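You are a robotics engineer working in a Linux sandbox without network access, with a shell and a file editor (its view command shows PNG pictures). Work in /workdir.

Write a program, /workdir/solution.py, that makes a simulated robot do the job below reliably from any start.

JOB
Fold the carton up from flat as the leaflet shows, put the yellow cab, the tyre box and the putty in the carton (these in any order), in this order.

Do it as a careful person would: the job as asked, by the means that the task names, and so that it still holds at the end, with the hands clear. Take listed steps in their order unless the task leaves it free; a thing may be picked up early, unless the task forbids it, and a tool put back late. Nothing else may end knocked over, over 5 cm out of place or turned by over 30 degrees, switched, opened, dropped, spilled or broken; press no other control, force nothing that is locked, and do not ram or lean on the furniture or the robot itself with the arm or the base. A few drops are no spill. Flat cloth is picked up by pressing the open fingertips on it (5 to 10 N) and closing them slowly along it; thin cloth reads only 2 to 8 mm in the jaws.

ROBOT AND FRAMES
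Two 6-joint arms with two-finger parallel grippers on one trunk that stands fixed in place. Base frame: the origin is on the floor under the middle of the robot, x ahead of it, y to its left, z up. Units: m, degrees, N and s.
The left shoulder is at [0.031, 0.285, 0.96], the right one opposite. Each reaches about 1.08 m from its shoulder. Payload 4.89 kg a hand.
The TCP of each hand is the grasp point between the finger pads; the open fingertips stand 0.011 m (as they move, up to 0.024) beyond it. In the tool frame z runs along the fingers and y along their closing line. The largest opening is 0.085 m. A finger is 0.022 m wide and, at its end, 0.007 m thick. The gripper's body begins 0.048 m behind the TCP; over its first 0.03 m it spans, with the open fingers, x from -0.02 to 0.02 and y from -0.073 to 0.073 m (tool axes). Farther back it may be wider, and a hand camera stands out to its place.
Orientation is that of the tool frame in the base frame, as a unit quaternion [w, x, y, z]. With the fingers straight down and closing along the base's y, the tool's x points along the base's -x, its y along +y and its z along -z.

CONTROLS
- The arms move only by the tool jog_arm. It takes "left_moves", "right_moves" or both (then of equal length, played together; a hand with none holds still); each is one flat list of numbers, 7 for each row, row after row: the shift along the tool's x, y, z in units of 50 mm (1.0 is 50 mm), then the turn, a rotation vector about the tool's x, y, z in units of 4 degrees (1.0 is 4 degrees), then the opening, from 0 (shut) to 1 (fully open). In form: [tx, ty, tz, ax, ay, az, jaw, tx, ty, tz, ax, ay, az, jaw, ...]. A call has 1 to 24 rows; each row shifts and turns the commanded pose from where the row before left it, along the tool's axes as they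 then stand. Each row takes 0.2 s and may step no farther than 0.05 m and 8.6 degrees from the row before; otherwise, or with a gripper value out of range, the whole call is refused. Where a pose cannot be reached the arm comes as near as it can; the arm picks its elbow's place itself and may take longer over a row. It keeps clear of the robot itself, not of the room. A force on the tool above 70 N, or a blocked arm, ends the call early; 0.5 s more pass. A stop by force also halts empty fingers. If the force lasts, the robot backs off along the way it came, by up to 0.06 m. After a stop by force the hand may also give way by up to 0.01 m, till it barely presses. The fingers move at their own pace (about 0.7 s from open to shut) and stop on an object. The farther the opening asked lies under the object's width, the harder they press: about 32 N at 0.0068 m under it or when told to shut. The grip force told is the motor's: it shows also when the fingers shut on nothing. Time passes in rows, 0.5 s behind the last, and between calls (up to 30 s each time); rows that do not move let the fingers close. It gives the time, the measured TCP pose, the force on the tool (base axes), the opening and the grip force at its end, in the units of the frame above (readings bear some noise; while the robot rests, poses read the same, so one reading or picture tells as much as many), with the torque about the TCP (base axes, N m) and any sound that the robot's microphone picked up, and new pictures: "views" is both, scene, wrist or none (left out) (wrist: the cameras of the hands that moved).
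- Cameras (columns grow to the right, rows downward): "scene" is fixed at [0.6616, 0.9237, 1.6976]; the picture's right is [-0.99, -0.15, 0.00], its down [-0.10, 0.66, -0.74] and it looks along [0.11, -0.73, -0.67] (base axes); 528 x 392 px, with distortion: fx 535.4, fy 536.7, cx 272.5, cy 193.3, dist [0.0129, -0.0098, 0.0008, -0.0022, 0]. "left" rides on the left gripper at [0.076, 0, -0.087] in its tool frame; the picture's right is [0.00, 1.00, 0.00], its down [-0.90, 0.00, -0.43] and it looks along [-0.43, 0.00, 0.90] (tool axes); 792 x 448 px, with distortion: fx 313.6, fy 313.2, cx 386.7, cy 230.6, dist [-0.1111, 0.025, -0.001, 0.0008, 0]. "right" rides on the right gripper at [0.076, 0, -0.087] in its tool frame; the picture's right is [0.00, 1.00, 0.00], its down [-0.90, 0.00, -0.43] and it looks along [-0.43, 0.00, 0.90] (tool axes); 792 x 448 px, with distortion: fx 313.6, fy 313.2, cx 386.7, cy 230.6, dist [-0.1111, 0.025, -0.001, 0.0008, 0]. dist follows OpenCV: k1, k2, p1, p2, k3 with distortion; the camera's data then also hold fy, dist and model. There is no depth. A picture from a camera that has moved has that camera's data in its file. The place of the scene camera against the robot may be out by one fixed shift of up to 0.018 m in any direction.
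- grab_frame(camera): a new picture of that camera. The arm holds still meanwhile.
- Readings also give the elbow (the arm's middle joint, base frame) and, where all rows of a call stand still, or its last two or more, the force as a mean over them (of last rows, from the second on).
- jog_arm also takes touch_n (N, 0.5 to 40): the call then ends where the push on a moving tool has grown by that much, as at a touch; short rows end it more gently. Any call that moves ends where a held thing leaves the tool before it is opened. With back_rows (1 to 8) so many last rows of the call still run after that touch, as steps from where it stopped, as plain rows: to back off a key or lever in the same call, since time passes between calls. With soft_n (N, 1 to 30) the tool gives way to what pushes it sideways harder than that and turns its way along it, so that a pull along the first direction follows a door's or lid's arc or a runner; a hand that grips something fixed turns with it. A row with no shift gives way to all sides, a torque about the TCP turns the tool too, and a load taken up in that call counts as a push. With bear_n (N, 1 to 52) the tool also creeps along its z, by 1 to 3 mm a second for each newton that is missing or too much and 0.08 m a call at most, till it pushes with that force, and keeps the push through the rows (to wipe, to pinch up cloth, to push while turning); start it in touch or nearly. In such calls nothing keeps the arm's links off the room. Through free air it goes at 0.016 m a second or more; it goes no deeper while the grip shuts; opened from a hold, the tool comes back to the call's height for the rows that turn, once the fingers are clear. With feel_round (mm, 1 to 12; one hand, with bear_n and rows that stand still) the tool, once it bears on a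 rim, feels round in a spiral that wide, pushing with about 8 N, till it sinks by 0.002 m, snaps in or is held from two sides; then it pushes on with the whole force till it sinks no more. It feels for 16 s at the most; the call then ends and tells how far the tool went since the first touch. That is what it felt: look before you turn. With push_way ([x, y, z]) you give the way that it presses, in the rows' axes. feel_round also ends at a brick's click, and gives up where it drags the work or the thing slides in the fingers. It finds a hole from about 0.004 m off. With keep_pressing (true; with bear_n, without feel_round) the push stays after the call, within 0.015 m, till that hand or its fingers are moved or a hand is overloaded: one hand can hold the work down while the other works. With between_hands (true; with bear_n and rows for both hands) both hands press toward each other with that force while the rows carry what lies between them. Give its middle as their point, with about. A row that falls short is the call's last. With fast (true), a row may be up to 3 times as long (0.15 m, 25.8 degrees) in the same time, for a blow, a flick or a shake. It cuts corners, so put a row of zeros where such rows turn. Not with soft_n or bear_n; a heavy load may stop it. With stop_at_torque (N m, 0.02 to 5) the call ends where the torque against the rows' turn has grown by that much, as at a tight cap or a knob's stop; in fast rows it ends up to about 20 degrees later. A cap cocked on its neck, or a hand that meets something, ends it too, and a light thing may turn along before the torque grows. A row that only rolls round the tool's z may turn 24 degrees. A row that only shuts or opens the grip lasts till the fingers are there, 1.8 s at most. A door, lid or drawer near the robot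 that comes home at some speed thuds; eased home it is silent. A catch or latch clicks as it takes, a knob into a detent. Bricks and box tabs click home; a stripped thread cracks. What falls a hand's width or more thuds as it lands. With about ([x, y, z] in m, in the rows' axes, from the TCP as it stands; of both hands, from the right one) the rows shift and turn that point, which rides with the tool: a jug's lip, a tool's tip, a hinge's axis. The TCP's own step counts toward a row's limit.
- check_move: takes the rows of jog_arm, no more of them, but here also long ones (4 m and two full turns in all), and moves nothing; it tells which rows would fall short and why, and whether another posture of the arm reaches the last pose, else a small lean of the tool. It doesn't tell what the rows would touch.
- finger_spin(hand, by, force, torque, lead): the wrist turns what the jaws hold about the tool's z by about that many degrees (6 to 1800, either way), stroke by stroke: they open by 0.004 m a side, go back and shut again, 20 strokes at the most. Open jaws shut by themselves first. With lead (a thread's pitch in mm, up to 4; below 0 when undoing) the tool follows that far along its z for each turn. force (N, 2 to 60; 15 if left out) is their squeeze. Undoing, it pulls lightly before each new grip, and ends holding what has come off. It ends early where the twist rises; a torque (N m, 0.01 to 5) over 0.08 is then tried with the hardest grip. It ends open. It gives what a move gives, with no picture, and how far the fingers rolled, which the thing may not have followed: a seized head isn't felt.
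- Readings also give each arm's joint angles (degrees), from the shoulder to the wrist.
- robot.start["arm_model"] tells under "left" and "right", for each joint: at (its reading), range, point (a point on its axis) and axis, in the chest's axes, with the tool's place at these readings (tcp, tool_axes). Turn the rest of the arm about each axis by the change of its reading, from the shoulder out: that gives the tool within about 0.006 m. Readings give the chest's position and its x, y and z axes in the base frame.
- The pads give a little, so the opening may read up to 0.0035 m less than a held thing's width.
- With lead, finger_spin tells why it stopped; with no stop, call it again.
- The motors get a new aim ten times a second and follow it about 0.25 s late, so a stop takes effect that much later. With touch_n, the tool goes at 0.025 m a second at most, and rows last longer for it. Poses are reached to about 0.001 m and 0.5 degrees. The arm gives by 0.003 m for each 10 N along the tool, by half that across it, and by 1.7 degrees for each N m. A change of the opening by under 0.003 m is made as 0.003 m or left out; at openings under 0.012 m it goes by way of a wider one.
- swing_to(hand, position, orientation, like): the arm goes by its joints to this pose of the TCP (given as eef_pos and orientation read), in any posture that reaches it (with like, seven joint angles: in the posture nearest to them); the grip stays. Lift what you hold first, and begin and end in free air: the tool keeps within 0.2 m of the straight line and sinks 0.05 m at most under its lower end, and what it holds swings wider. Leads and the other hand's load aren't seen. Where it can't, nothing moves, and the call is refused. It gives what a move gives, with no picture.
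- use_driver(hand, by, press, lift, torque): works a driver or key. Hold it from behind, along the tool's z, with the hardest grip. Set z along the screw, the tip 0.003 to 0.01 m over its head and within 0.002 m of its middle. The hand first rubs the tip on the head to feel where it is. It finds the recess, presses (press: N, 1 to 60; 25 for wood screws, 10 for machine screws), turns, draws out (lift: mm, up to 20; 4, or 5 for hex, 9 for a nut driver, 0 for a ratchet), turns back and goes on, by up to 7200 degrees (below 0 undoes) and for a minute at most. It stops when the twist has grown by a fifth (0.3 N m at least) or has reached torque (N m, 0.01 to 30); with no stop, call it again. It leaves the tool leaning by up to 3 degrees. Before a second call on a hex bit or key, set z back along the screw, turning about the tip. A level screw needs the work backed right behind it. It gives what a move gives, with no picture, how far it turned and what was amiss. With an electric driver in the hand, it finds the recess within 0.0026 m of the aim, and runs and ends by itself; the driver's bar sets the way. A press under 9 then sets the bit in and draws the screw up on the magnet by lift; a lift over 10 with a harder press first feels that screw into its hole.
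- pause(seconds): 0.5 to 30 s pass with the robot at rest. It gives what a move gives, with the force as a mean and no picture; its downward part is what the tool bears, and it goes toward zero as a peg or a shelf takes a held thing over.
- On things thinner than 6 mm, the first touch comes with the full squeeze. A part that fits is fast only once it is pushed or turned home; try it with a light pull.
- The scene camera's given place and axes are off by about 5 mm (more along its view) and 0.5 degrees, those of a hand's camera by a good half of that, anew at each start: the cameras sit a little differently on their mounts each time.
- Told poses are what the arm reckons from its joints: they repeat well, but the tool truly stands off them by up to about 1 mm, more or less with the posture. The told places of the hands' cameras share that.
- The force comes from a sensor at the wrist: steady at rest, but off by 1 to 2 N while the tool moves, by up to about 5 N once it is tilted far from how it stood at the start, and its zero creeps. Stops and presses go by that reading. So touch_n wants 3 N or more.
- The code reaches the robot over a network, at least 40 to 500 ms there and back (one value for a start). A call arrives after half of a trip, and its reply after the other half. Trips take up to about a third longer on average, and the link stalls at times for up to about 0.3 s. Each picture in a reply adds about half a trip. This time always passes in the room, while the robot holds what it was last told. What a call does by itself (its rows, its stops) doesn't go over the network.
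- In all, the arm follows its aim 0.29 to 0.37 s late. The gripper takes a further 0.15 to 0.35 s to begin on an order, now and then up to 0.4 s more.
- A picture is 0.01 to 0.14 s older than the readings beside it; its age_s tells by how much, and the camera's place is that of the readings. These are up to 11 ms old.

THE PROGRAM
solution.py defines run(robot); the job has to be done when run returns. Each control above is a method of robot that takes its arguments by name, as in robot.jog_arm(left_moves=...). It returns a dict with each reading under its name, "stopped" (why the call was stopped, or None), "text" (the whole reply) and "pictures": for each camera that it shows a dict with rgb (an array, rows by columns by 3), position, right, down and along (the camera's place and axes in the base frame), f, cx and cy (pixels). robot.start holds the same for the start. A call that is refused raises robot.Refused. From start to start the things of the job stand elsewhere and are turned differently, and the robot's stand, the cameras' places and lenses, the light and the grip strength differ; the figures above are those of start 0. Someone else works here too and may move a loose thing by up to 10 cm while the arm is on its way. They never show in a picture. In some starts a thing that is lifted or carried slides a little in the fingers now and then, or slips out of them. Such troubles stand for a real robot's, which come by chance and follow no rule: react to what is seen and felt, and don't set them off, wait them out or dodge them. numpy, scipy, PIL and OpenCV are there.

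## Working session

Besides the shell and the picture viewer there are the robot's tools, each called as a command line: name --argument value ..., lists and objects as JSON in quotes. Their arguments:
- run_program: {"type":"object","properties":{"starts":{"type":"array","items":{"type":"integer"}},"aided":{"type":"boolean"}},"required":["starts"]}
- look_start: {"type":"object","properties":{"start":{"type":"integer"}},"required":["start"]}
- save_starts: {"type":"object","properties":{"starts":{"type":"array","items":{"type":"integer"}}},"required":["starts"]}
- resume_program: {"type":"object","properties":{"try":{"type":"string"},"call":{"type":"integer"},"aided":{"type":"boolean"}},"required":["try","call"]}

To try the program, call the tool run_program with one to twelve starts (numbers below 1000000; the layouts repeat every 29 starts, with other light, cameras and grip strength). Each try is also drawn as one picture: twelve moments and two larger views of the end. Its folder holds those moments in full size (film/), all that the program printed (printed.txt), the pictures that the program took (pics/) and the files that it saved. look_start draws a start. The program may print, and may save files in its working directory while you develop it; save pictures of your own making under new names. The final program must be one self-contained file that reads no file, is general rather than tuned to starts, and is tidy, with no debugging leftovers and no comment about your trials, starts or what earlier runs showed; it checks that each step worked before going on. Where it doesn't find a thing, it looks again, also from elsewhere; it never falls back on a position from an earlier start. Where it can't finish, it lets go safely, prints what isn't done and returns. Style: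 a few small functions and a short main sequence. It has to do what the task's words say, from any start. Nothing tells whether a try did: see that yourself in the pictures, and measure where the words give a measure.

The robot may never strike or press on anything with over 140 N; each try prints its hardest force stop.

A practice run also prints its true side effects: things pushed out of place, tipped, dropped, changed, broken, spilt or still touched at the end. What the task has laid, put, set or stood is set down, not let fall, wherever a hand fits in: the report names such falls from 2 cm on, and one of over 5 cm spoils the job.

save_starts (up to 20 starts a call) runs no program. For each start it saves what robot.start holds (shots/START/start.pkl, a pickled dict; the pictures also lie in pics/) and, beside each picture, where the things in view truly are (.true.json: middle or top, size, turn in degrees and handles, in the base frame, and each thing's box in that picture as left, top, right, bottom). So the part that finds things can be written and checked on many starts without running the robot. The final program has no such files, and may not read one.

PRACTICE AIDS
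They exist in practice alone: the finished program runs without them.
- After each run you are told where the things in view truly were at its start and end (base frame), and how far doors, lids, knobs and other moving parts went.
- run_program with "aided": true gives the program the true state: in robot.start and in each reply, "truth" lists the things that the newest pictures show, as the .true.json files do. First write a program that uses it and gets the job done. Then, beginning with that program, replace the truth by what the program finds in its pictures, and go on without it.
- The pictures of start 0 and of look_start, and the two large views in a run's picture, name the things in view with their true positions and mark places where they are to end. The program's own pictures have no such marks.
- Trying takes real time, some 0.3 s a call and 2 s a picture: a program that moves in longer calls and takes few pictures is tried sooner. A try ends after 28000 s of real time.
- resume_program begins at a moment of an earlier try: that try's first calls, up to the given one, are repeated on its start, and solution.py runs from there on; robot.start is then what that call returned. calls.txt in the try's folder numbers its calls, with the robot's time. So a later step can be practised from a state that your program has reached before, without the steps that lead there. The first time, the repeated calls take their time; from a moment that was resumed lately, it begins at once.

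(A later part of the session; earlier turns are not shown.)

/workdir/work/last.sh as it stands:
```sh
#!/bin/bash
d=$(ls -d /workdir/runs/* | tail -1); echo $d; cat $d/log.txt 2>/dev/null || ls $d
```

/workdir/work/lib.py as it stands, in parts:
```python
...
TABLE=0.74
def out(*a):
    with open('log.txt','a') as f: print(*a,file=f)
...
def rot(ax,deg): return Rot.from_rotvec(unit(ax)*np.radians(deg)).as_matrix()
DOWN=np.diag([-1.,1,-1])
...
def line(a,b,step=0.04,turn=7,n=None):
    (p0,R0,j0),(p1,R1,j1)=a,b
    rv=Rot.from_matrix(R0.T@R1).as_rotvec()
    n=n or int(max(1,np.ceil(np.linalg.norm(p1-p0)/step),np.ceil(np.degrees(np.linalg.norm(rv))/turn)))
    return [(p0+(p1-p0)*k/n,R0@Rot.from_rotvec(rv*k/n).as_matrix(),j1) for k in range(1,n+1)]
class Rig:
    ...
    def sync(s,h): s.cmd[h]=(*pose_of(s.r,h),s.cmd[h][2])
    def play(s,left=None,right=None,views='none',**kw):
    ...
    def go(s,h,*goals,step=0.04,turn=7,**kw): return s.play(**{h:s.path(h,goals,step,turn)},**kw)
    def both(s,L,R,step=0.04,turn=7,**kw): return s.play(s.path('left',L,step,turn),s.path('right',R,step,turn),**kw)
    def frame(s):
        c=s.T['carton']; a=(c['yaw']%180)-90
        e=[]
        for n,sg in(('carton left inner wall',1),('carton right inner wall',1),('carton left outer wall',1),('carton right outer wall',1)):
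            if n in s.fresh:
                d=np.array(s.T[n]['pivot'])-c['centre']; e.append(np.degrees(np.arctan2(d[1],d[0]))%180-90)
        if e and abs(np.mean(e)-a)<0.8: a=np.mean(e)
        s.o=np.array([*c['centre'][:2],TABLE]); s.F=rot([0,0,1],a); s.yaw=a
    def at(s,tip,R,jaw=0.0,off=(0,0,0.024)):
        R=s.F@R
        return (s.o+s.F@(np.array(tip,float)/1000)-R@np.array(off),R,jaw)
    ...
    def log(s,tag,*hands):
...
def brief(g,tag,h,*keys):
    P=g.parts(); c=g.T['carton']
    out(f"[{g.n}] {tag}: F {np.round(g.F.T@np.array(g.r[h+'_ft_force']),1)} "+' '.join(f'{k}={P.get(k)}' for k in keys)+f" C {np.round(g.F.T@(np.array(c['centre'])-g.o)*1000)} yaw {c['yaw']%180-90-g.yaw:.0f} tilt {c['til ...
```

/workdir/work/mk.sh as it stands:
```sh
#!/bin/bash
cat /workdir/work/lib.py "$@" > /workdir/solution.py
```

View /workdir/work/v.png

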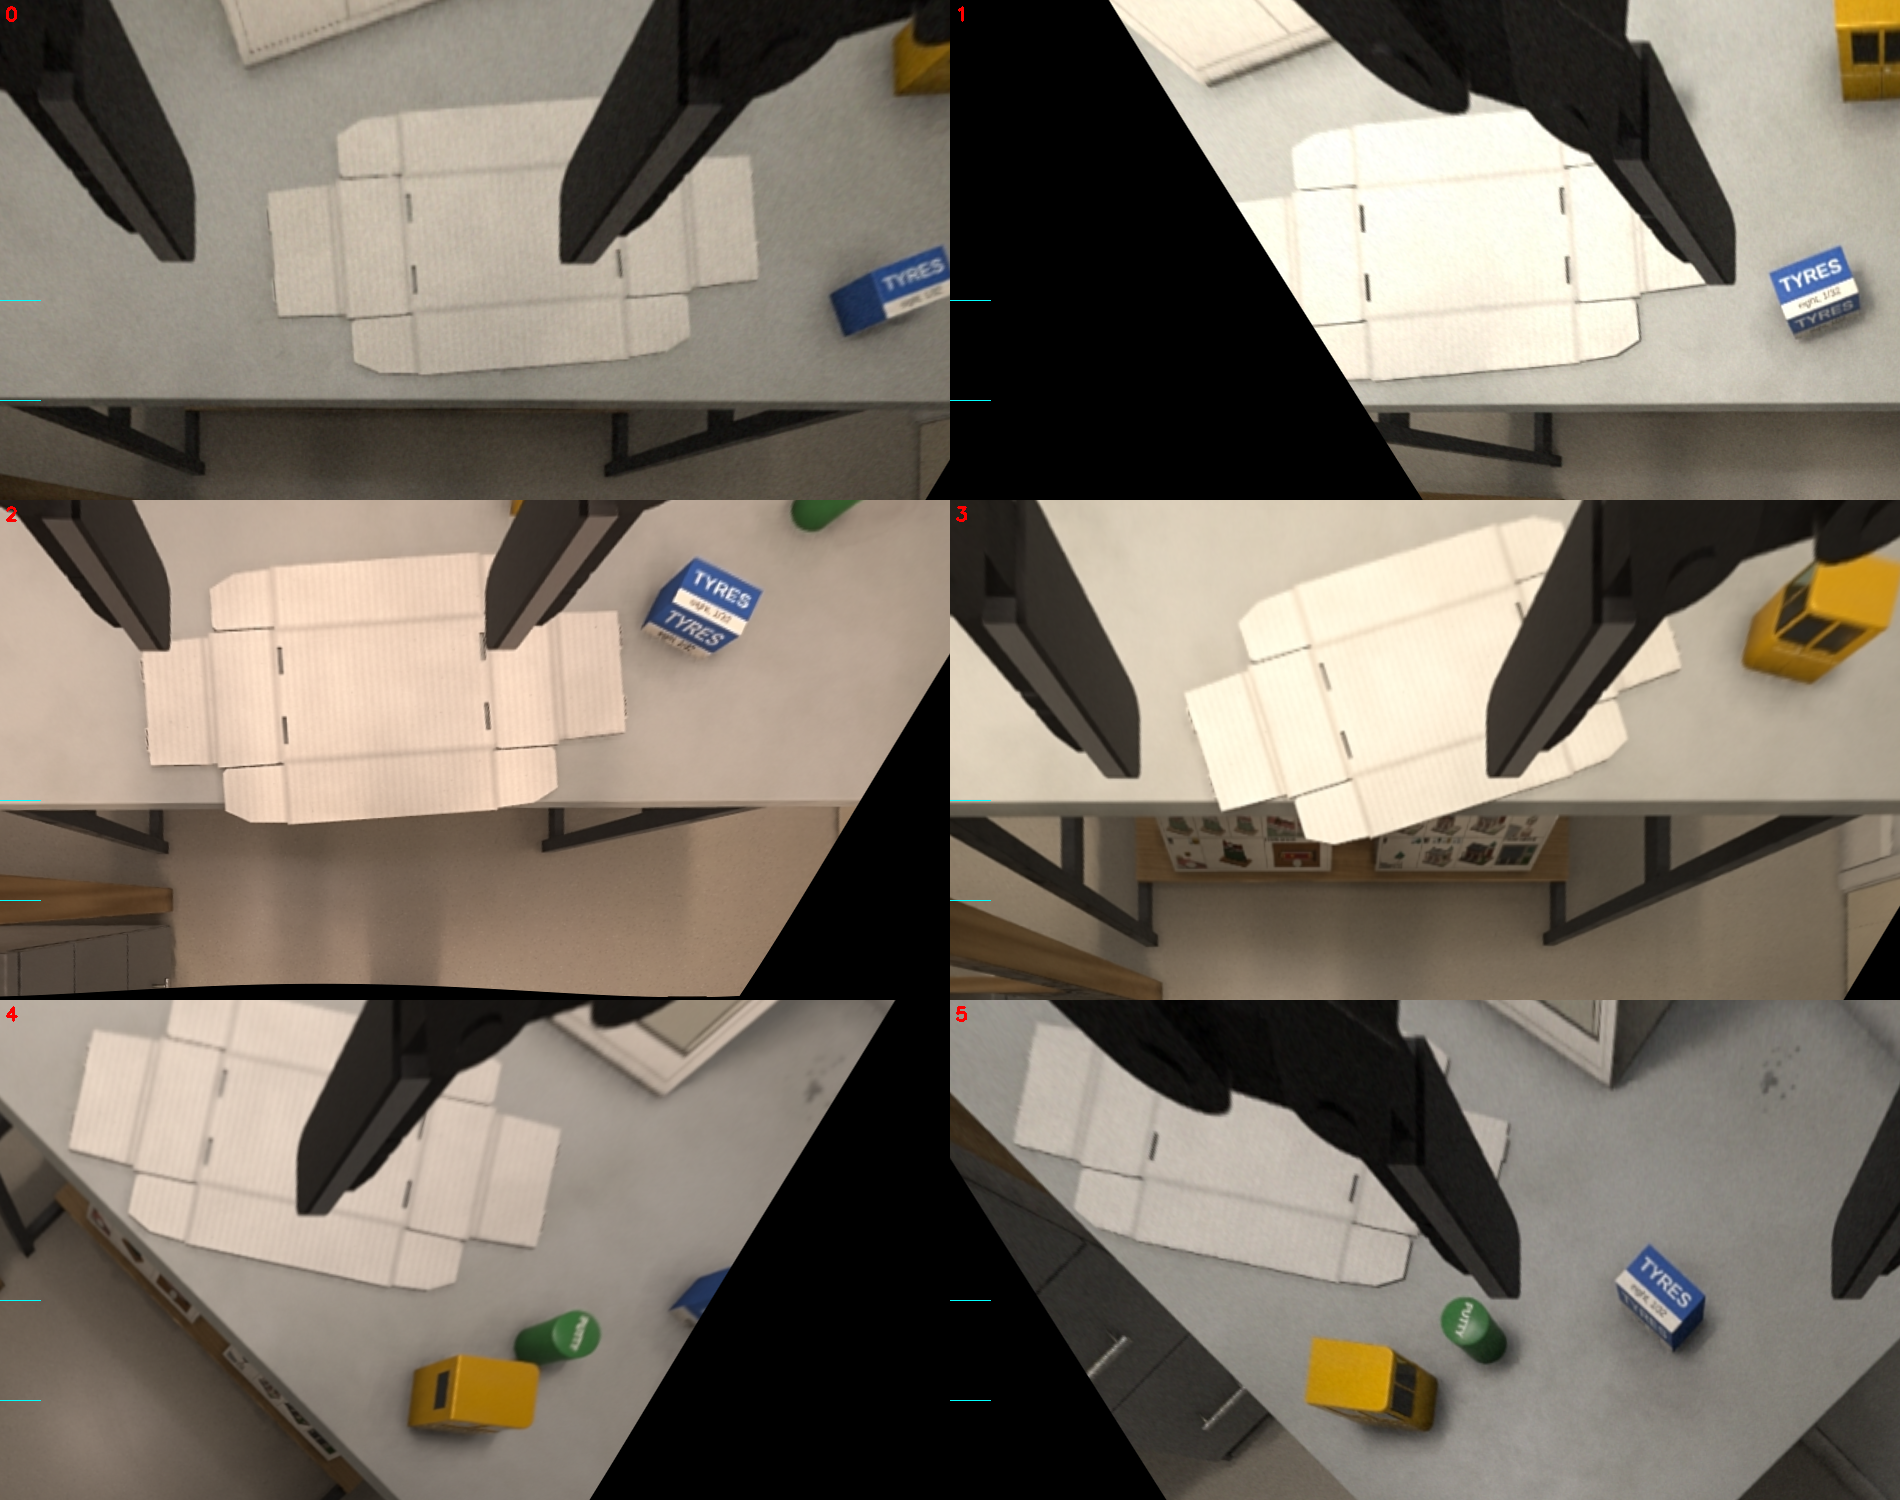

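```bash
cd /workdir/work; cat > fold.py <<'E'
SIDE={'left':1,'right':-1}; OTHER={'left':'right','right':'left'}
def cs(a): return np.cos(np.radians(a)),np.sin(np.radians(a))
def tool(pitch=0,lean=0,roll=0):
    "pitch>0: hand leans to +X; lean>0: hand leans to +Y"
    return rot([1,0,0],-lean)@rot([0,1,0],pitch)@rot([0,0,1],roll)@DOWN
def way(R,g): return [float(v) for v in (g.F@R).T@[0,0,-1]]
def rise(g,h,z):
    p,R,j=g.cmd[h]; tipz=(p+R@[0,0,0.024])[2]
    return (p+[0,0,max(0,TABLE+z/1000-tipz)],R,j)
def hold(g,h,x,y,R,force=25,over=90):
    g.go(h,rise(g,h,over),g.at([x,y,over],R),g.at([x,y,25],R),g.at([x,y,12],R)); g.sync(h)
    g.play(**{h:[g.cmd[h]]*7},bear_n=force,push_way=way(R,g),keep_pressing=True)
def let_go(g,h,z=90):
    g.sync(h); p,R,j=g.cmd[h]
    g.play(**{h:line(g.cmd[h],(p+[0,0,0.02],R,j),n=4)}); g.sync(h)
    g.go(h,rise(g,h,z))
def flap_tip(hinge,f,length,a,t,depth,half=11,rho=5):
    c,s=cs(a); d=np.array([f*c,s]); n=np.array([f*s,-c]); c,s=cs(t); w=np.array([f*s,c]); m=np.array([-f*c,s]); H=np.array([hinge,1.5])
    if a<90-t: return H+length*d+1.5*n-half*m-depth*w
    return H+(length-depth+rho)*d+(1.5+rho)*n-(half-rho)*m-rho*w
def drag(g,target,yaw):
    R={h:tool(0,10*SIDE[h]) for h in SIDE}
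    g.both(*[[rise(g,h,80),g.at([0,145*SIDE[h],60],R[h]),g.at([0,145*SIDE[h],8],R[h])] for h in SIDE])
    for h in SIDE: g.sync(h)
    g.play(*[[g.cmd[h]]*4 for h in SIDE],bear_n=8)
    P={h:[] for h in SIDE}; n=int(np.linalg.norm(target-g.o[:2])/0.015)+2
    for k in range(1,n+1):
        D=rot([0,0,1],(yaw-g.yaw)*k/n); o=g.o+np.r_[target-g.o[:2],0]*k/n
        for h in SIDE:
            p,Rr,j=g.cmd[h]; P[h].append((o+D@(p-g.o),D@Rr,j))
    g.play(P['left'],P['right'],bear_n=8)
    g.both(*[[rise(g,h,30)] for h in SIDE])
    for h in SIDE: g.sync(h)
def preset_back(g):
    hold(g,'right',90,-40,tool(0,-25,90),over=60); brief(g,'hold back','right','wB')
    def P(a):
        x,z=flap_tip(66.5,-1,196.5,a,45,20); return g.at([x,40,z],tool(-45,10))
    x,z=flap_tip(66.5,-1,196.5,-4,45,20)
    g.go('left',rise(g,'left',50),g.at([x-45,40,50],tool(-45,10)),g.at([x-45,40,z],tool(-45,10)),P(-4)); g.sync('left')
    A=list(np.arange(-4,61,4.))
    g.play(left=[P(a) for a in A]+[P(A[-1])]*12,views='both'); brief(g,'V','left','wB','wF')
    g.play(left=[P(a) for a in A[::-2]]+[P(-4)]); brief(g,'V down','left','wB','wF')
    let_go(g,'right',60); brief(g,'V free','right','wB','wF')
def fold_wall(g,f,a0,top=134):
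    def P(a):
        t=np.interp(a,[40,125],[45,8]) if f<0 else 8
        depth=np.interp(a,[30,70],[20 if f<0 else 24,14])
        x,z=flap_tip(66.5*f,f,63.5,a,t,depth); return g.at([x,50,z],tool(f*t,15))
    p,R,j=P(a0); back=(p+g.F@[0.015*f,0,0],R,j)
    if f>0: g.go('left',rise(g,'left',95),(back[0]+[0,0,0.08],R,j))
    g.go('left',back); g.sync('left')
    g.play(left=[P(a) for a in np.linspace(a0,top,23)]); brief(g,'wall','left','wF','wB','eLF','eLB')
    g.play(left=[P(top)]*23,views='wrist'); brief(g,'held','left','wF','wB','eLF','eLB')
    g.play(left=[P(a) for a in np.linspace(top,62,8)]); g.go('left',rise(g,'left',95)); brief(g,'free','left','wF','wB','eLF','eLB')
E
cat > e1.py <<'E'
def run(robot):
    g=Rig(robot); g.frame()
    for k in range(3):
        T=np.array([0.645,0.07])
        if abs(g.o[0]-T[0])<0.005 and abs(g.yaw)<1.5: break
        drag(g,g.o[:2]+(T-g.o[:2])*1.05,0); g.frame(); out('dragged',g.o,g.yaw,g.r['clock'])
    preset_back(g); g.frame()
    hold(g,'right',8,-45,tool(0,-25),30,60); brief(g,'hold','right'); g.frame()
    fold_wall(g,-1,-10)
    let_go(g,'right',20); g.frame(); hold(g,'right',-8,-45,tool(0,-25),30,20); brief(g,'hold','right'); g.frame()
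    fold_wall(g,1,24)
    let_go(g,'right'); g.play(left=[g.cmd['left']],right=[g.cmd['right']],views='both'); g.log('end','left','right')
E
./mk.sh fold.py e1.py
```

```text
(no output)
```

run_program --starts '[9]' --aided true

```text
start 9: the program ran to its end; ended at 99 s after 36 calls; force stops 0; side effects: none; picture: runs/012_start9/film.png
truly, at the start (base frame, m): carton middle [0.761, 0.04, 0.741], turned -85.0 degrees; yellow cab middle [0.935, -0.376, 0.767], turned 93.0 degrees; carton inside top [0.765, 0.04, 0.743], turned -85.0 degrees; tyre box middle [0.698, -0.318, 0.758], turned -69.0 degrees; putty middle [0.895, -0.157, 0.759], turned 13.0 degrees; carton left front ear middle [0.653, 0.166, 0.741], turned to 0.0 degrees (shut 90.0, open 0.0); carton front wall middle [0.663, 0.031, 0.741], turned to 0.0 degrees (shut 90.0, open 0.0); carton right front ear middle [0.676, -0.103, 0.741], turned to 0.0 degrees (shut 90.0, open 0.0); carton right inner wall middle [0.778, -0.169, 0.741], turned to 0.0 degrees (shut 90.0, open 0.0); carton left wall top middle [0.747, 0.214, 0.741], turned to 0.0 degrees (shut 90.0, open 0.0); carton left outer wall middle [0.749, 0.179, 0.741], turned to 0.0 degrees (shut 90.0, open 0.0); carton left inner wall middle [0.744, 0.248, 0.741], turned to 0.0 degrees (shut 90.0, open 0.0); carton right wall top middle [0.775, -0.135, 0.741], turned to 0.0 degrees (shut 90.0, open 0.0); carton right outer wall middle [0.772, -0.1, 0.741], turned to 0.0 degrees (shut 90.0, open 0.0)
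truly, at the end (base frame, m): carton middle [0.651, 0.069, 0.741], turned -90.0 degrees; yellow cab middle [0.935, -0.376, 0.767], turned 93.0 degrees; carton inside top [0.655, 0.069, 0.743], turned -90.0 degrees; tyre box middle [0.698, -0.318, 0.758], turned -69.0 degrees; putty middle [0.895, -0.157, 0.759], turned 13.0 degrees; carton back wall middle [0.723, 0.07, 0.773], turned to 79.2 degrees (shut 90.0, open 0.0); carton front wall middle [0.578, 0.069, 0.772], turned to 77.6 degrees (shut 90.0, open 0.0); carton left back ear middle [0.723, 0.204, 0.771], turned to -1.2 degrees (shut 90.0, open 0.0); carton right front ear middle [0.579, -0.066, 0.771], turned to -0.1 degrees (shut 90.0, open 0.0); carton right back ear middle [0.725, -0.065, 0.771], turned to -1.2 degrees (shut 90.0, open 0.0); carton right outer wall middle [0.652, -0.071, 0.742], turned to 0.0 degrees (shut 90.0, open 0.0); carton right wall top middle [0.652, -0.106, 0.742], turned to 0.1 degrees (shut 90.0, open 0.0); carton left outer wall middle [0.65, 0.209, 0.742], turned to 0.0 degrees (shut 90.0, open 0.0); carton right inner wall middle [0.652, -0.14, 0.742], turned to -0.0 degrees (shut 90.0, open 0.0); carton left wall top middle [0.65, 0.244, 0.742], turned to 0.1 degrees (shut 90.0, open 0.0); carton left front ear middle [0.577, 0.203, 0.771], turned to -0.1 degrees (shut 90.0, open 0.0)
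truly, parts that move: carton left front ear turns from 90 (shut) to 0 (open) degrees: 0 at the start, -0.1 to 0 on the way, -0.1 at the end; carton front wall turns from 90 (shut) to 0 (open) degrees: 0 at the start, 0 to 133.5 on the way, 77.6 at the end; carton right front ear turns from 90 (shut) to 0 (open) degrees: 0 at the start, -0.1 to 0 on the way, -0.1 at the end; carton right inner wall turns from 90 (shut) to 0 (open) degrees: 0 at the start, 0 to 0 on the way, -0 at the end; carton left wall top turns from 90 (shut) to 0 (open) degrees: 0 at the start, 0 to 0.2 on the way, 0.1 at the end; carton left outer wall turns from 90 (shut) to 0 (open) degrees: 0 at the start, 0 to 1.6 on the way, 0 at the end; carton left inner wall turns from 90 (shut) to 0 (open) degrees: 0 at the start, 0 to 0 on the way, -0 at the end; carton right wall top turns from 90 (shut) to 0 (open) degrees: 0 at the start, 0 to 0.2 on the way, 0.1 at the end
```

```bash
/workdir/work/last.sh
```

```text
/workdir/runs/012_start9
dragged [0.657 0.067 0.74 ] 1.6768216683981727 9.6
dragged [0.647 0.069 0.74 ] 0.5045421520134212 16.1
[10] hold back: F [-5.9 -2.3 23.7] wB=-0.0 C [0. 1. 2.] yaw 0 tilt 0
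[13] V: F [-2.3 -1.3 -1.9] wB=58.3 wF=4.6 C [33.  1. 59.] yaw -1 tilt 59
[14] V down: F [-0.8 -1.1 -0.6] wB=25.6 wF=1.3 C [ 8.  1. 31.] yaw -1 tilt 26
[16] V free: F [ 1.2 -0.   0.3] wB=25.2 wF=1.0 C [ 2. -0.  1.] yaw 0 tilt 0
[18] hold: F [-7.2 -2.3 30. ]  C [ 1. -0.  1.] yaw -0 tilt 0
[20] wall: F [-5.8 -0.2  1.6] wF=133.3 wB=25.2 eLF=-0.1 eLB=0.0 C [ 2. -0.  1.] yaw -1 tilt 0
[21] held: F [-5.  -0.6  1.6] wF=133.5 wB=25.2 eLF=-0.1 eLB=0.0 C [ 2. -0.  1.] yaw -1 tilt 0
[23] free: F [-1.1 -0.9 -1.1] wF=77.6 wB=25.2 eLF=-0.1 eLB=0.0 C [ 2. -0.  1.] yaw -1 tilt 0
[27] hold: F [-6.9 -2.3 29.8]  C [0. 0. 1.] yaw -0 tilt 0
[30] wall: F [4.3 0.3 3.3] wF=77.6 wB=135.3 eLF=-0.1 eLB=-1.4 C [0. 0. 1.] yaw -0 tilt 0
[31] held: F [ 4.2 -0.2  2.4] wF=77.6 wB=135.9 eLF=-0.1 eLB=-2.8 C [0. 0. 1.] yaw -0 tilt 0
[33] free: F [-0.8  0.2  0.5] wF=77.6 wB=79.2 eLF=-0.1 eLB=-1.2 C [0. 0. 1.] yaw -0 tilt 0
[36] end t=98.2 | L tip [106.2  49.8  91.1] F [-1.1  0.3  0.5] w 0.0 | R tip [ -6.9 -44.8  89.5] F [ 1.1 -0.2  0.1] w 0.0
      C [0. 0. 1.] yaw -0 tilt 0 L1=0 L2=0 R1=0 R2=0 R3=-0 eLB=-1 eLF=-0 eRB=-1 eRF=-0 wB=79 wF=78
```

```bash
cd /workdir/work; cat >> fold.py <<'E'
FINGER=np.array([[x*a,y*b,z] for a,b,z in((9,7,0),(11,13,-10),(11,13,-24)) for x in(-1,1) for y in(-1,1)],float)
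def against(point,normal,R):
    return point+normal*np.max(FINGER@R.T@-normal)
def hold_floor(g,h,y,force=20,over=90):
    s=SIDE[h]; hold(g,h,0,s*y,tool(0,20*s,-90*s),force,over)
def fold_ear(g,h,f,aw,top=148):
    s=SIDE[h]; c,sn=cs(aw); d=np.array([f*c,0,sn]); ni=np.array([-f*sn,0,c]); Y=np.array([0,s,0.]); H=np.array([f*66.5,s*105,1.5])
    R=tool(f*6,10*s); key='e'+h[0].upper()+('F' if f<0 else 'B'); wk='wF' if f<0 else 'wB'
    def P(e):
        c,sn=cs(e); n=sn*Y-c*ni
        return g.at(against(H+36*d+40*(c*Y+sn*ni)+1.5*n,n,R),R)
    p,Rr,j=P(-14)
    g.go(h,rise(g,h,95),(p+[0,0,0.06],Rr,j),(p,Rr,j)); g.sync(h)
    g.play(**{h:[P(e) for e in np.linspace(-8,top,20)]}); brief(g,'ear',h,key,wk)
    g.play(**{h:[P(top)]*23}); brief(g,'held',h,key,wk)
    g.play(**{h:[P(e) for e in np.linspace(top,72,8)]}); g.go(h,rise(g,h,95)); brief(g,'free',h,key,wk)
E
cat > e1.py <<'E'
def run(robot):
    g=Rig(robot); g.frame()
    for h in ('left','right'):
        o=OTHER[h]
        g.go(h,g.at([0,SIDE[h]*160,110],tool(0,10*SIDE[h])))
        hold_floor(g,o,35); brief(g,'hold',o); g.frame()
        for f in (-1,1): fold_ear(g,h,f,78)
        let_go(g,o); g.play(left=[g.cmd['left']],right=[g.cmd['right']],views='both'); g.log('end','left','right')
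E
./mk.sh fold.py e1.py
```

```text
(no output)
```

resume_program --try "runs/012_start9" --call 36 --aided true

```text
start 9: the program ran to its end; ended at 197 s after 32 calls; force stops 0; side effects: none; picture: runs/013_start9/film.png
truly, at the start (base frame, m): carton middle [0.761, 0.04, 0.741], turned -85.0 degrees; yellow cab middle [0.935, -0.376, 0.767], turned 93.0 degrees; carton inside top [0.765, 0.04, 0.743], turned -85.0 degrees; tyre box middle [0.698, -0.318, 0.758], turned -69.0 degrees; putty middle [0.895, -0.157, 0.759], turned 13.0 degrees; carton left front ear middle [0.653, 0.166, 0.741], turned to 0.0 degrees (shut 90.0, open 0.0); carton front wall middle [0.663, 0.031, 0.741], turned to 0.0 degrees (shut 90.0, open 0.0); carton right front ear middle [0.676, -0.103, 0.741], turned to 0.0 degrees (shut 90.0, open 0.0); carton right inner wall middle [0.778, -0.169, 0.741], turned to 0.0 degrees (shut 90.0, open 0.0); carton left wall top middle [0.747, 0.214, 0.741], turned to 0.0 degrees (shut 90.0, open 0.0); carton left outer wall middle [0.749, 0.179, 0.741], turned to 0.0 degrees (shut 90.0, open 0.0); carton left inner wall middle [0.744, 0.248, 0.741], turned to 0.0 degrees (shut 90.0, open 0.0); carton right wall top middle [0.775, -0.135, 0.741], turned to 0.0 degrees (shut 90.0, open 0.0); carton right outer wall middle [0.772, -0.1, 0.741], turned to 0.0 degrees (shut 90.0, open 0.0)
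truly, at the end (base frame, m): carton middle [0.652, 0.069, 0.741], turned -90.0 degrees; yellow cab middle [0.935, -0.376, 0.767], turned 93.0 degrees; carton inside top [0.656, 0.069, 0.743], turned -90.0 degrees; tyre box middle [0.698, -0.318, 0.758], turned -69.0 degrees; putty middle [0.895, -0.157, 0.759], turned 13.0 degrees; carton right back ear middle [0.699, -0.04, 0.779], turned to 81.8 degrees (shut 90.0, open 0.0); carton left front ear middle [0.604, 0.177, 0.779], turned to 83.6 degrees (shut 90.0, open 0.0); carton left back ear middle [0.698, 0.178, 0.779], turned to 82.3 degrees (shut 90.0, open 0.0); carton front wall middle [0.576, 0.068, 0.772], turned to 72.1 degrees (shut 90.0, open 0.0); carton back wall middle [0.727, 0.07, 0.772], turned to 73.7 degrees (shut 90.0, open 0.0); carton right front ear middle [0.605, -0.04, 0.779], turned to 82.6 degrees (shut 90.0, open 0.0); carton right outer wall middle [0.653, -0.071, 0.742], turned to 0.0 degrees (shut 90.0, open 0.0); carton right wall top middle [0.653, -0.106, 0.742], turned to 0.1 degrees (shut 90.0, open 0.0); carton right inner wall middle [0.654, -0.14, 0.742], turned to -0.0 degrees (shut 90.0, open 0.0); carton left outer wall middle [0.651, 0.209, 0.742], turned to 0.0 degrees (shut 90.0, open 0.0); carton left wall top middle [0.651, 0.244, 0.742], turned to 0.1 degrees (shut 90.0, open 0.0)
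truly, parts that move: carton left front ear turns from 90 (shut) to 0 (open) degrees: 0 at the start, -0.1 to 143 on the way, 83.6 at the end; carton front wall turns from 90 (shut) to 0 (open) degrees: 0 at the start, 0 to 133.5 on the way, 72.1 at the end; carton right front ear turns from 90 (shut) to 0 (open) degrees: 0 at the start, -0.1 to 141.3 on the way, 82.6 at the end; carton right inner wall turns from 90 (shut) to 0 (open) degrees: 0 at the start, 0 to 0 on the way, -0 at the end; carton left wall top turns from 90 (shut) to 0 (open) degrees: 0 at the start, 0 to 0.2 on the way, 0.1 at the end; carton left outer wall turns from 90 (shut) to 0 (open) degrees: 0 at the start, 0 to 1.6 on the way, 0 at the end; carton left inner wall turns from 90 (shut) to 0 (open) degrees: 0 at the start, 0 to 0 on the way, -0 at the end; carton right wall top turns from 90 (shut) to 0 (open) degrees: 0 at the start, 0 to 0.2 on the way, 0.1 at the end
```

```bash
/workdir/work/last.sh
```

```text
/workdir/runs/013_start9
[3] hold: F [-4.1 -1.6 19.4]  C [0. 0. 1.] yaw -0 tilt 0
[5] ear: F [-0.5  0.5  0.1] eLF=143.0 wF=73.6 C [ 1. -0.  1.] yaw -0 tilt 0
[6] held: F [-0.4  0.1 -0.1] eLF=142.9 wF=73.4 C [ 1. -0.  1.] yaw -0 tilt 0
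[8] free: F [-1.   0.1 -0.8] eLF=83.6 wF=71.5 C [ 1. -0.  1.] yaw -0 tilt 0
[10] ear: F [-1.6  2.2  1. ] eLB=141.5 wB=75.7 C [ 1. -0.  1.] yaw -0 tilt 0
[11] held: F [-1.5  1.8  1. ] eLB=141.0 wB=75.4 C [ 1. -0.  1.] yaw -0 tilt 0
[13] free: F [-0.6  0.9  0.2] eLB=82.3 wB=73.1 C [ 1. -0.  1.] yaw -0 tilt 0
[16] end t=146.1 | L tip [ 41.7 131.9  95. ] F [-0.7  0.9  0.2] w 0.0 | R tip [ -0.7 -34.3  89.7] F [ 1.6 -0.1 -0.2] w 0.0
      C [0. 0. 1.] yaw -0 tilt 0 L1=0 L2=0 L3=-0 R1=0 R2=0 eLB=82 eLF=84 eRB=-1 eRF=-0 wB=73 wF=72
[19] hold: F [-5.8  0.7 19.1]  C [0. 0. 1.] yaw -0 tilt 0
[21] ear: F [ 1.  -0.9  0.6] eRF=141.3 wF=74.2 C [ 1. -0.  1.] yaw -0 tilt 0
[22] held: F [ 1.  -0.4  0.5] eRF=141.3 wF=74.1 C [ 1. -0.  1.] yaw -0 tilt 0
[24] free: F [ 0.6 -0.3  0.3] eRF=82.6 wF=72.1 C [ 1. -0.  1.] yaw -0 tilt 0
[26] ear: F [-0.7 -0.4  0.9] eRB=140.3 wB=75.8 C [ 1. -0.  1.] yaw -0 tilt 0
[27] held: F [-0.4 -0.3  0.7] eRB=140.0 wB=75.5 C [ 1. -0.  1.] yaw -0 tilt 0
[29] free: F [ 0.4  0.2 -0.1] eRB=81.8 wB=73.7 C [ 1. -0.  1.] yaw -0 tilt 0
[32] end t=196.1 | L tip [ 0.2 34.3 90.2] F [-1.2  0.3  0.2] w 0.0 | R tip [  41.9 -131.5   94.7] F [0.  0.2 0.2] w 0.0
      C [ 1. -0.  1.] yaw -0 tilt 0 L1=0 L2=0 R1=0 R2=0 R3=-0 eLB=82 eLF=84 eRB=82 eRF=83 wB=74 wF=72
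```

```bash
cd /workdir/work; cat lib.py; echo ------; cat fold.py; echo ------; cat e1.py; cat mk.sh last.sh
```

```text
import numpy as np, cv2, re, pickle, os
from scipy.spatial.transform import Rotation as Rot
np.set_printoptions(precision=4,suppress=True,linewidth=200)
TABLE=0.74
def out(*a):
    with open('log.txt','a') as f: print(*a,file=f)
def unit(v): v=np.array(v,float); return v/np.linalg.norm(v)
def rot(ax,deg): return Rot.from_rotvec(unit(ax)*np.radians(deg)).as_matrix()
DOWN=np.diag([-1.,1,-1])
def pose_of(r, hand):
    w,x,y,z = r[hand+'_orientation']
    return np.array(r[hand+'_eef_pos'],float), Rot.from_quat([x,y,z,w]).as_matrix()
def axes(z,x):
    z=unit(z); x=unit(np.array(x,float)-z*(z@np.array(x,float))); return np.c_[x,np.cross(z,x),z]
def line(a,b,step=0.04,turn=7,n=None):
    (p0,R0,j0),(p1,R1,j1)=a,b
    rv=Rot.from_matrix(R0.T@R1).as_rotvec()
    n=n or int(max(1,np.ceil(np.linalg.norm(p1-p0)/step),np.ceil(np.degrees(np.linalg.norm(rv))/turn)))
    return [(p0+(p1-p0)*k/n,R0@Rot.from_rotvec(rv*k/n).as_matrix(),j1) for k in range(1,n+1)]
class Rig:
    def __init__(s,robot):
        s.robot=robot; s.r=robot.start; s.T={}; s.n=0; s.verbose=60
        s.cmd={h:(*pose_of(s.r,h),1.0 if s.r[h+'_grip_width']>0.08 else (0.0 if s.r[h+'_grip_width']<0.003 else s.r[h+'_grip_width']/0.085)) for h in('left','right')}
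        s.note()
    def note(s):
        s.fresh=set()
        for t in s.r.get('truth') or []:
            s.T[t['name']]=t; s.fresh.add(t['name'])
    def sync(s,h): s.cmd[h]=(*pose_of(s.r,h),s.cmd[h][2])
    def play(s,left=None,right=None,views='none',**kw):
        P={h:list(p) for h,p in(('left',left),('right',right)) if p}
        n=max(map(len,P.values()))
        for h in P: P[h]+= [P[h][-1]]*(n-len(P[h]))
        for i in range(0,n,24):
            a={}
            for h in P:
                rows=[];p0,R0,_=s.cmd[h]
                for p,R,j in P[h][i:i+24]:
                    rows+=[*(R0.T@(p-p0)/0.05),*(np.degrees(Rot.from_matrix(R0.T@R).as_rotvec())/4),j]; p0,R0=p,R
                a[h+'_moves']=[round(float(v),5) for v in rows]
            s.r=s.robot.jog_arm(**a,views=views if i+24>=n else 'none',**kw); s.note(); s.n+=1
            for h in P: s.cmd[h]=P[h][i:i+24][-1]
            if s.r['stopped'] or 'bear_n' in kw or 'soft_n' in kw:
                for h in P: s.sync(h)
                if s.r['stopped']: break
        return s.r
    def path(s,h,goals,step=0.04,turn=7):
        res=[];a=s.cmd[h]
        for g in goals: res+=line(a,g,step,turn); a=g
        return res
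    def go(s,h,*goals,step=0.04,turn=7,**kw): return s.play(**{h:s.path(h,goals,step,turn)},**kw)
    def both(s,L,R,step=0.04,turn=7,**kw): return s.play(s.path('left',L,step,turn),s.path('right',R,step,turn),**kw)
    def frame(s):
        c=s.T['carton']; a=(c['yaw']%180)-90
        e=[]
        for n,sg in(('carton left inner wall',1),('carton right inner wall',1),('carton left outer wall',1),('carton right outer wall',1)):
            if n in s.fresh:
                d=np.array(s.T[n]['pivot'])-c['centre']; e.append(np.degrees(np.arctan2(d[1],d[0]))%180-90)
        if e and abs(np.mean(e)-a)<0.8: a=np.mean(e)
        s.o=np.array([*c['centre'][:2],TABLE]); s.F=rot([0,0,1],a); s.yaw=a
    def at(s,tip,R,jaw=0.0,off=(0,0,0.024)):
        R=s.F@R
        return (s.o+s.F@(np.array(tip,float)/1000)-R@np.array(off),R,jaw)
    def tip(s,h,off=(0,0,0.024)):
        p,R=pose_of(s.r,h); return s.F.T@(p+R@np.array(off)-s.o)*1000
    def parts(s):
        c=s.T['carton']; res={}
        for n in s.fresh:
            t=s.T[n]
            if 'pivot' in t:
                d=s.F.T@(np.array(t['pivot'])-c['centre'])
                w=n.split()
                if w[-1]=='ear': k='e'+('L' if d[1]>0 else 'R')+('B' if d[0]>0 else 'F')
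                elif w[1] in('front','back'): k='w'+('B' if d[0]>0 else 'F')
                else:
                    sign=1 if (w[1]=='right')==(np.sin(np.radians(c['yaw']))>0) else -1
                    k=('L' if sign>0 else 'R')+{'outer':'1','wall':'2','inner':'3'}[w[2]]
                res[k]=t['now']
        return dict(sorted(res.items()))
    def log(s,tag,*hands):
        r=s.r; m=f"[{s.n}] {tag} t={r['clock']}"
        for h in hands:
            m+=f" | {h[0].upper()} tip {np.round(s.tip(h),1)} F {np.round(s.F.T@np.array(r[h+'_ft_force']),1)} w {r[h+'_grip_width']*1000:.1f}"
        if r['stopped']: m+=' STOP '+str(r['stopped'])[:s.verbose]
        known=('clock','left_','right_','chest','left joints','right joints','truth')
        ex=[l for l in r['text'].split('\n') if not l.startswith(known) and l.strip() and l.strip()!=str(r['stopped']).strip()]
        if ex: m+=' EX '+' / '.join(ex)[:300]
        if 'carton' in s.fresh:
            c=s.T['carton']; m+=f"\n      C {np.round(s.F.T@(np.array(c['centre'])-s.o)*1000)} yaw {c['yaw']%180-90-s.yaw:.0f} tilt {c['tilt']} "+' '.join(f'{k}={v:.0f}' for k,v in s.parts().items())
        out(m)
def brief(g,tag,h,*keys):
    P=g.parts(); c=g.T['carton']
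    out(f"[{g.n}] {tag}: F {np.round(g.F.T@np.array(g.r[h+'_ft_force']),1)} "+' '.join(f'{k}={P.get(k)}' for k in keys)+f" C {np.round(g.F.T@(np.array(c['centre'])-g.o)*1000)} yaw {c['yaw']%180-90-g.yaw:.0f} tilt {c['tilt']}"+(' STOP '+g.r['stopped'][:80] if g.r['stopped'] else ''))
------
SIDE={'left':1,'right':-1}; OTHER={'left':'right','right':'left'}
def cs(a): return np.cos(np.radians(a)),np.sin(np.radians(a))
def tool(pitch=0,lean=0,roll=0):
    "pitch>0: hand leans to +X; lean>0: hand leans to +Y"
    return rot([1,0,0],-lean)@rot([0,1,0],pitch)@rot([0,0,1],roll)@DOWN
def way(R,g): return [float(v) for v in (g.F@R).T@[0,0,-1]]
def rise(g,h,z):
    p,R,j=g.cmd[h]; tipz=(p+R@[0,0,0.024])[2]
    return (p+[0,0,max(0,TABLE+z/1000-tipz)],R,j)
def hold(g,h,x,y,R,force=25,over=90):
    g.go(h,rise(g,h,over),g.at([x,y,over],R),g.at([x,y,25],R),g.at([x,y,12],R)); g.sync(h)
    g.play(**{h:[g.cmd[h]]*7},bear_n=force,push_way=way(R,g),keep_pressing=True)
def let_go(g,h,z=90):
    g.sync(h); p,R,j=g.cmd[h]
    g.play(**{h:line(g.cmd[h],(p+[0,0,0.02],R,j),n=4)}); g.sync(h)
    g.go(h,rise(g,h,z))
def flap_tip(hinge,f,length,a,t,depth,half=11,rho=5):
    c,s=cs(a); d=np.array([f*c,s]); n=np.array([f*s,-c]); c,s=cs(t); w=np.array([f*s,c]); m=np.array([-f*c,s]); H=np.array([hinge,1.5])
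    if a<90-t: return H+length*d+1.5*n-half*m-depth*w
    return H+(length-depth+rho)*d+(1.5+rho)*n-(half-rho)*m-rho*w
def drag(g,target,yaw):
    R={h:tool(0,10*SIDE[h]) for h in SIDE}
    g.both(*[[rise(g,h,80),g.at([0,145*SIDE[h],60],R[h]),g.at([0,145*SIDE[h],8],R[h])] for h in SIDE])
    for h in SIDE: g.sync(h)
    g.play(*[[g.cmd[h]]*4 for h in SIDE],bear_n=8)
    P={h:[] for h in SIDE}; n=int(np.linalg.norm(target-g.o[:2])/0.015)+2
    for k in range(1,n+1):
        D=rot([0,0,1],(yaw-g.yaw)*k/n); o=g.o+np.r_[target-g.o[:2],0]*k/n
        for h in SIDE:
            p,Rr,j=g.cmd[h]; P[h].append((o+D@(p-g.o),D@Rr,j))
    g.play(P['left'],P['right'],bear_n=8)
    g.both(*[[rise(g,h,30)] for h in SIDE])
    for h in SIDE: g.sync(h)
def preset_back(g):
    hold(g,'right',90,-40,tool(0,-25,90),over=60); brief(g,'hold back','right','wB')
    def P(a):
        x,z=flap_tip(66.5,-1,196.5,a,45,20); return g.at([x,40,z],tool(-45,10))
    x,z=flap_tip(66.5,-1,196.5,-4,45,20)
    g.go('left',rise(g,'left',50),g.at([x-45,40,50],tool(-45,10)),g.at([x-45,40,z],tool(-45,10)),P(-4)); g.sync('left')
    A=list(np.arange(-4,61,4.))
    g.play(left=[P(a) for a in A]+[P(A[-1])]*12,views='both'); brief(g,'V','left','wB','wF')
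    g.play(left=[P(a) for a in A[::-2]]+[P(-4)]); brief(g,'V down','left','wB','wF')
    let_go(g,'right',60); brief(g,'V free','right','wB','wF')
def fold_wall(g,f,a0,top=134):
    def P(a):
        t=np.interp(a,[40,125],[45,8]) if f<0 else 8
        depth=np.interp(a,[30,70],[20 if f<0 else 24,14])
        x,z=flap_tip(66.5*f,f,63.5,a,t,depth); return g.at([x,50,z],tool(f*t,15))
    p,R,j=P(a0); back=(p+g.F@[0.015*f,0,0],R,j)
    if f>0: g.go('left',rise(g,'left',95),(back[0]+[0,0,0.08],R,j))
    g.go('left',back); g.sync('left')
    g.play(left=[P(a) for a in np.linspace(a0,top,23)]); brief(g,'wall','left','wF','wB','eLF','eLB')
    g.play(left=[P(top)]*23,views='wrist'); brief(g,'held','left','wF','wB','eLF','eLB')
    g.play(left=[P(a) for a in np.linspace(top,62,8)]); g.go('left',rise(g,'left',95)); brief(g,'free','left','wF','wB','eLF','eLB')
FINGER=np.array([[x*a,y*b,z] for a,b,z in((9,7,0),(11,13,-10),(11,13,-24)) for x in(-1,1) for y in(-1,1)],float)
def against(point,normal,R):
    return point+normal*np.max(FINGER@R.T@-normal)
def hold_floor(g,h,y,force=20,over=90):
    s=SIDE[h]; hold(g,h,0,s*y,tool(0,20*s,-90*s),force,over)
def fold_ear(g,h,f,aw,top=148):
    s=SIDE[h]; c,sn=cs(aw); d=np.array([f*c,0,sn]); ni=np.array([-f*sn,0,c]); Y=np.array([0,s,0.]); H=np.array([f*66.5,s*105,1.5])
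    R=tool(f*6,10*s); key='e'+h[0].upper()+('F' if f<0 else 'B'); wk='wF' if f<0 else 'wB'
    def P(e):
        c,sn=cs(e); n=sn*Y-c*ni
        return g.at(against(H+36*d+40*(c*Y+sn*ni)+1.5*n,n,R),R)
    p,Rr,j=P(-14)
    g.go(h,rise(g,h,95),(p+[0,0,0.06],Rr,j),(p,Rr,j)); g.sync(h)
    g.play(**{h:[P(e) for e in np.linspace(-8,top,20)]}); brief(g,'ear',h,key,wk)
    g.play(**{h:[P(top)]*23}); brief(g,'held',h,key,wk)
    g.play(**{h:[P(e) for e in np.linspace(top,72,8)]}); g.go(h,rise(g,h,95)); brief(g,'free',h,key,wk)
------
def run(robot):
    g=Rig(robot); g.frame()
    for h in ('left','right'):
        o=OTHER[h]
        g.go(h,g.at([0,SIDE[h]*160,110],tool(0,10*SIDE[h])))
        hold_floor(g,o,35); brief(g,'hold',o); g.frame()
        for f in (-1,1): fold_ear(g,h,f,78)
        let_go(g,o); g.play(left=[g.cmd['left']],right=[g.cmd['right']],views='both'); g.log('end','left','right')
#!/bin/bash
cat /workdir/work/lib.py "$@" > /workdir/solution.py
#!/bin/bash
d=$(ls -d /workdir/runs/* | tail -1); echo $d; cat $d/log.txt 2>/dev/null || ls $d
```

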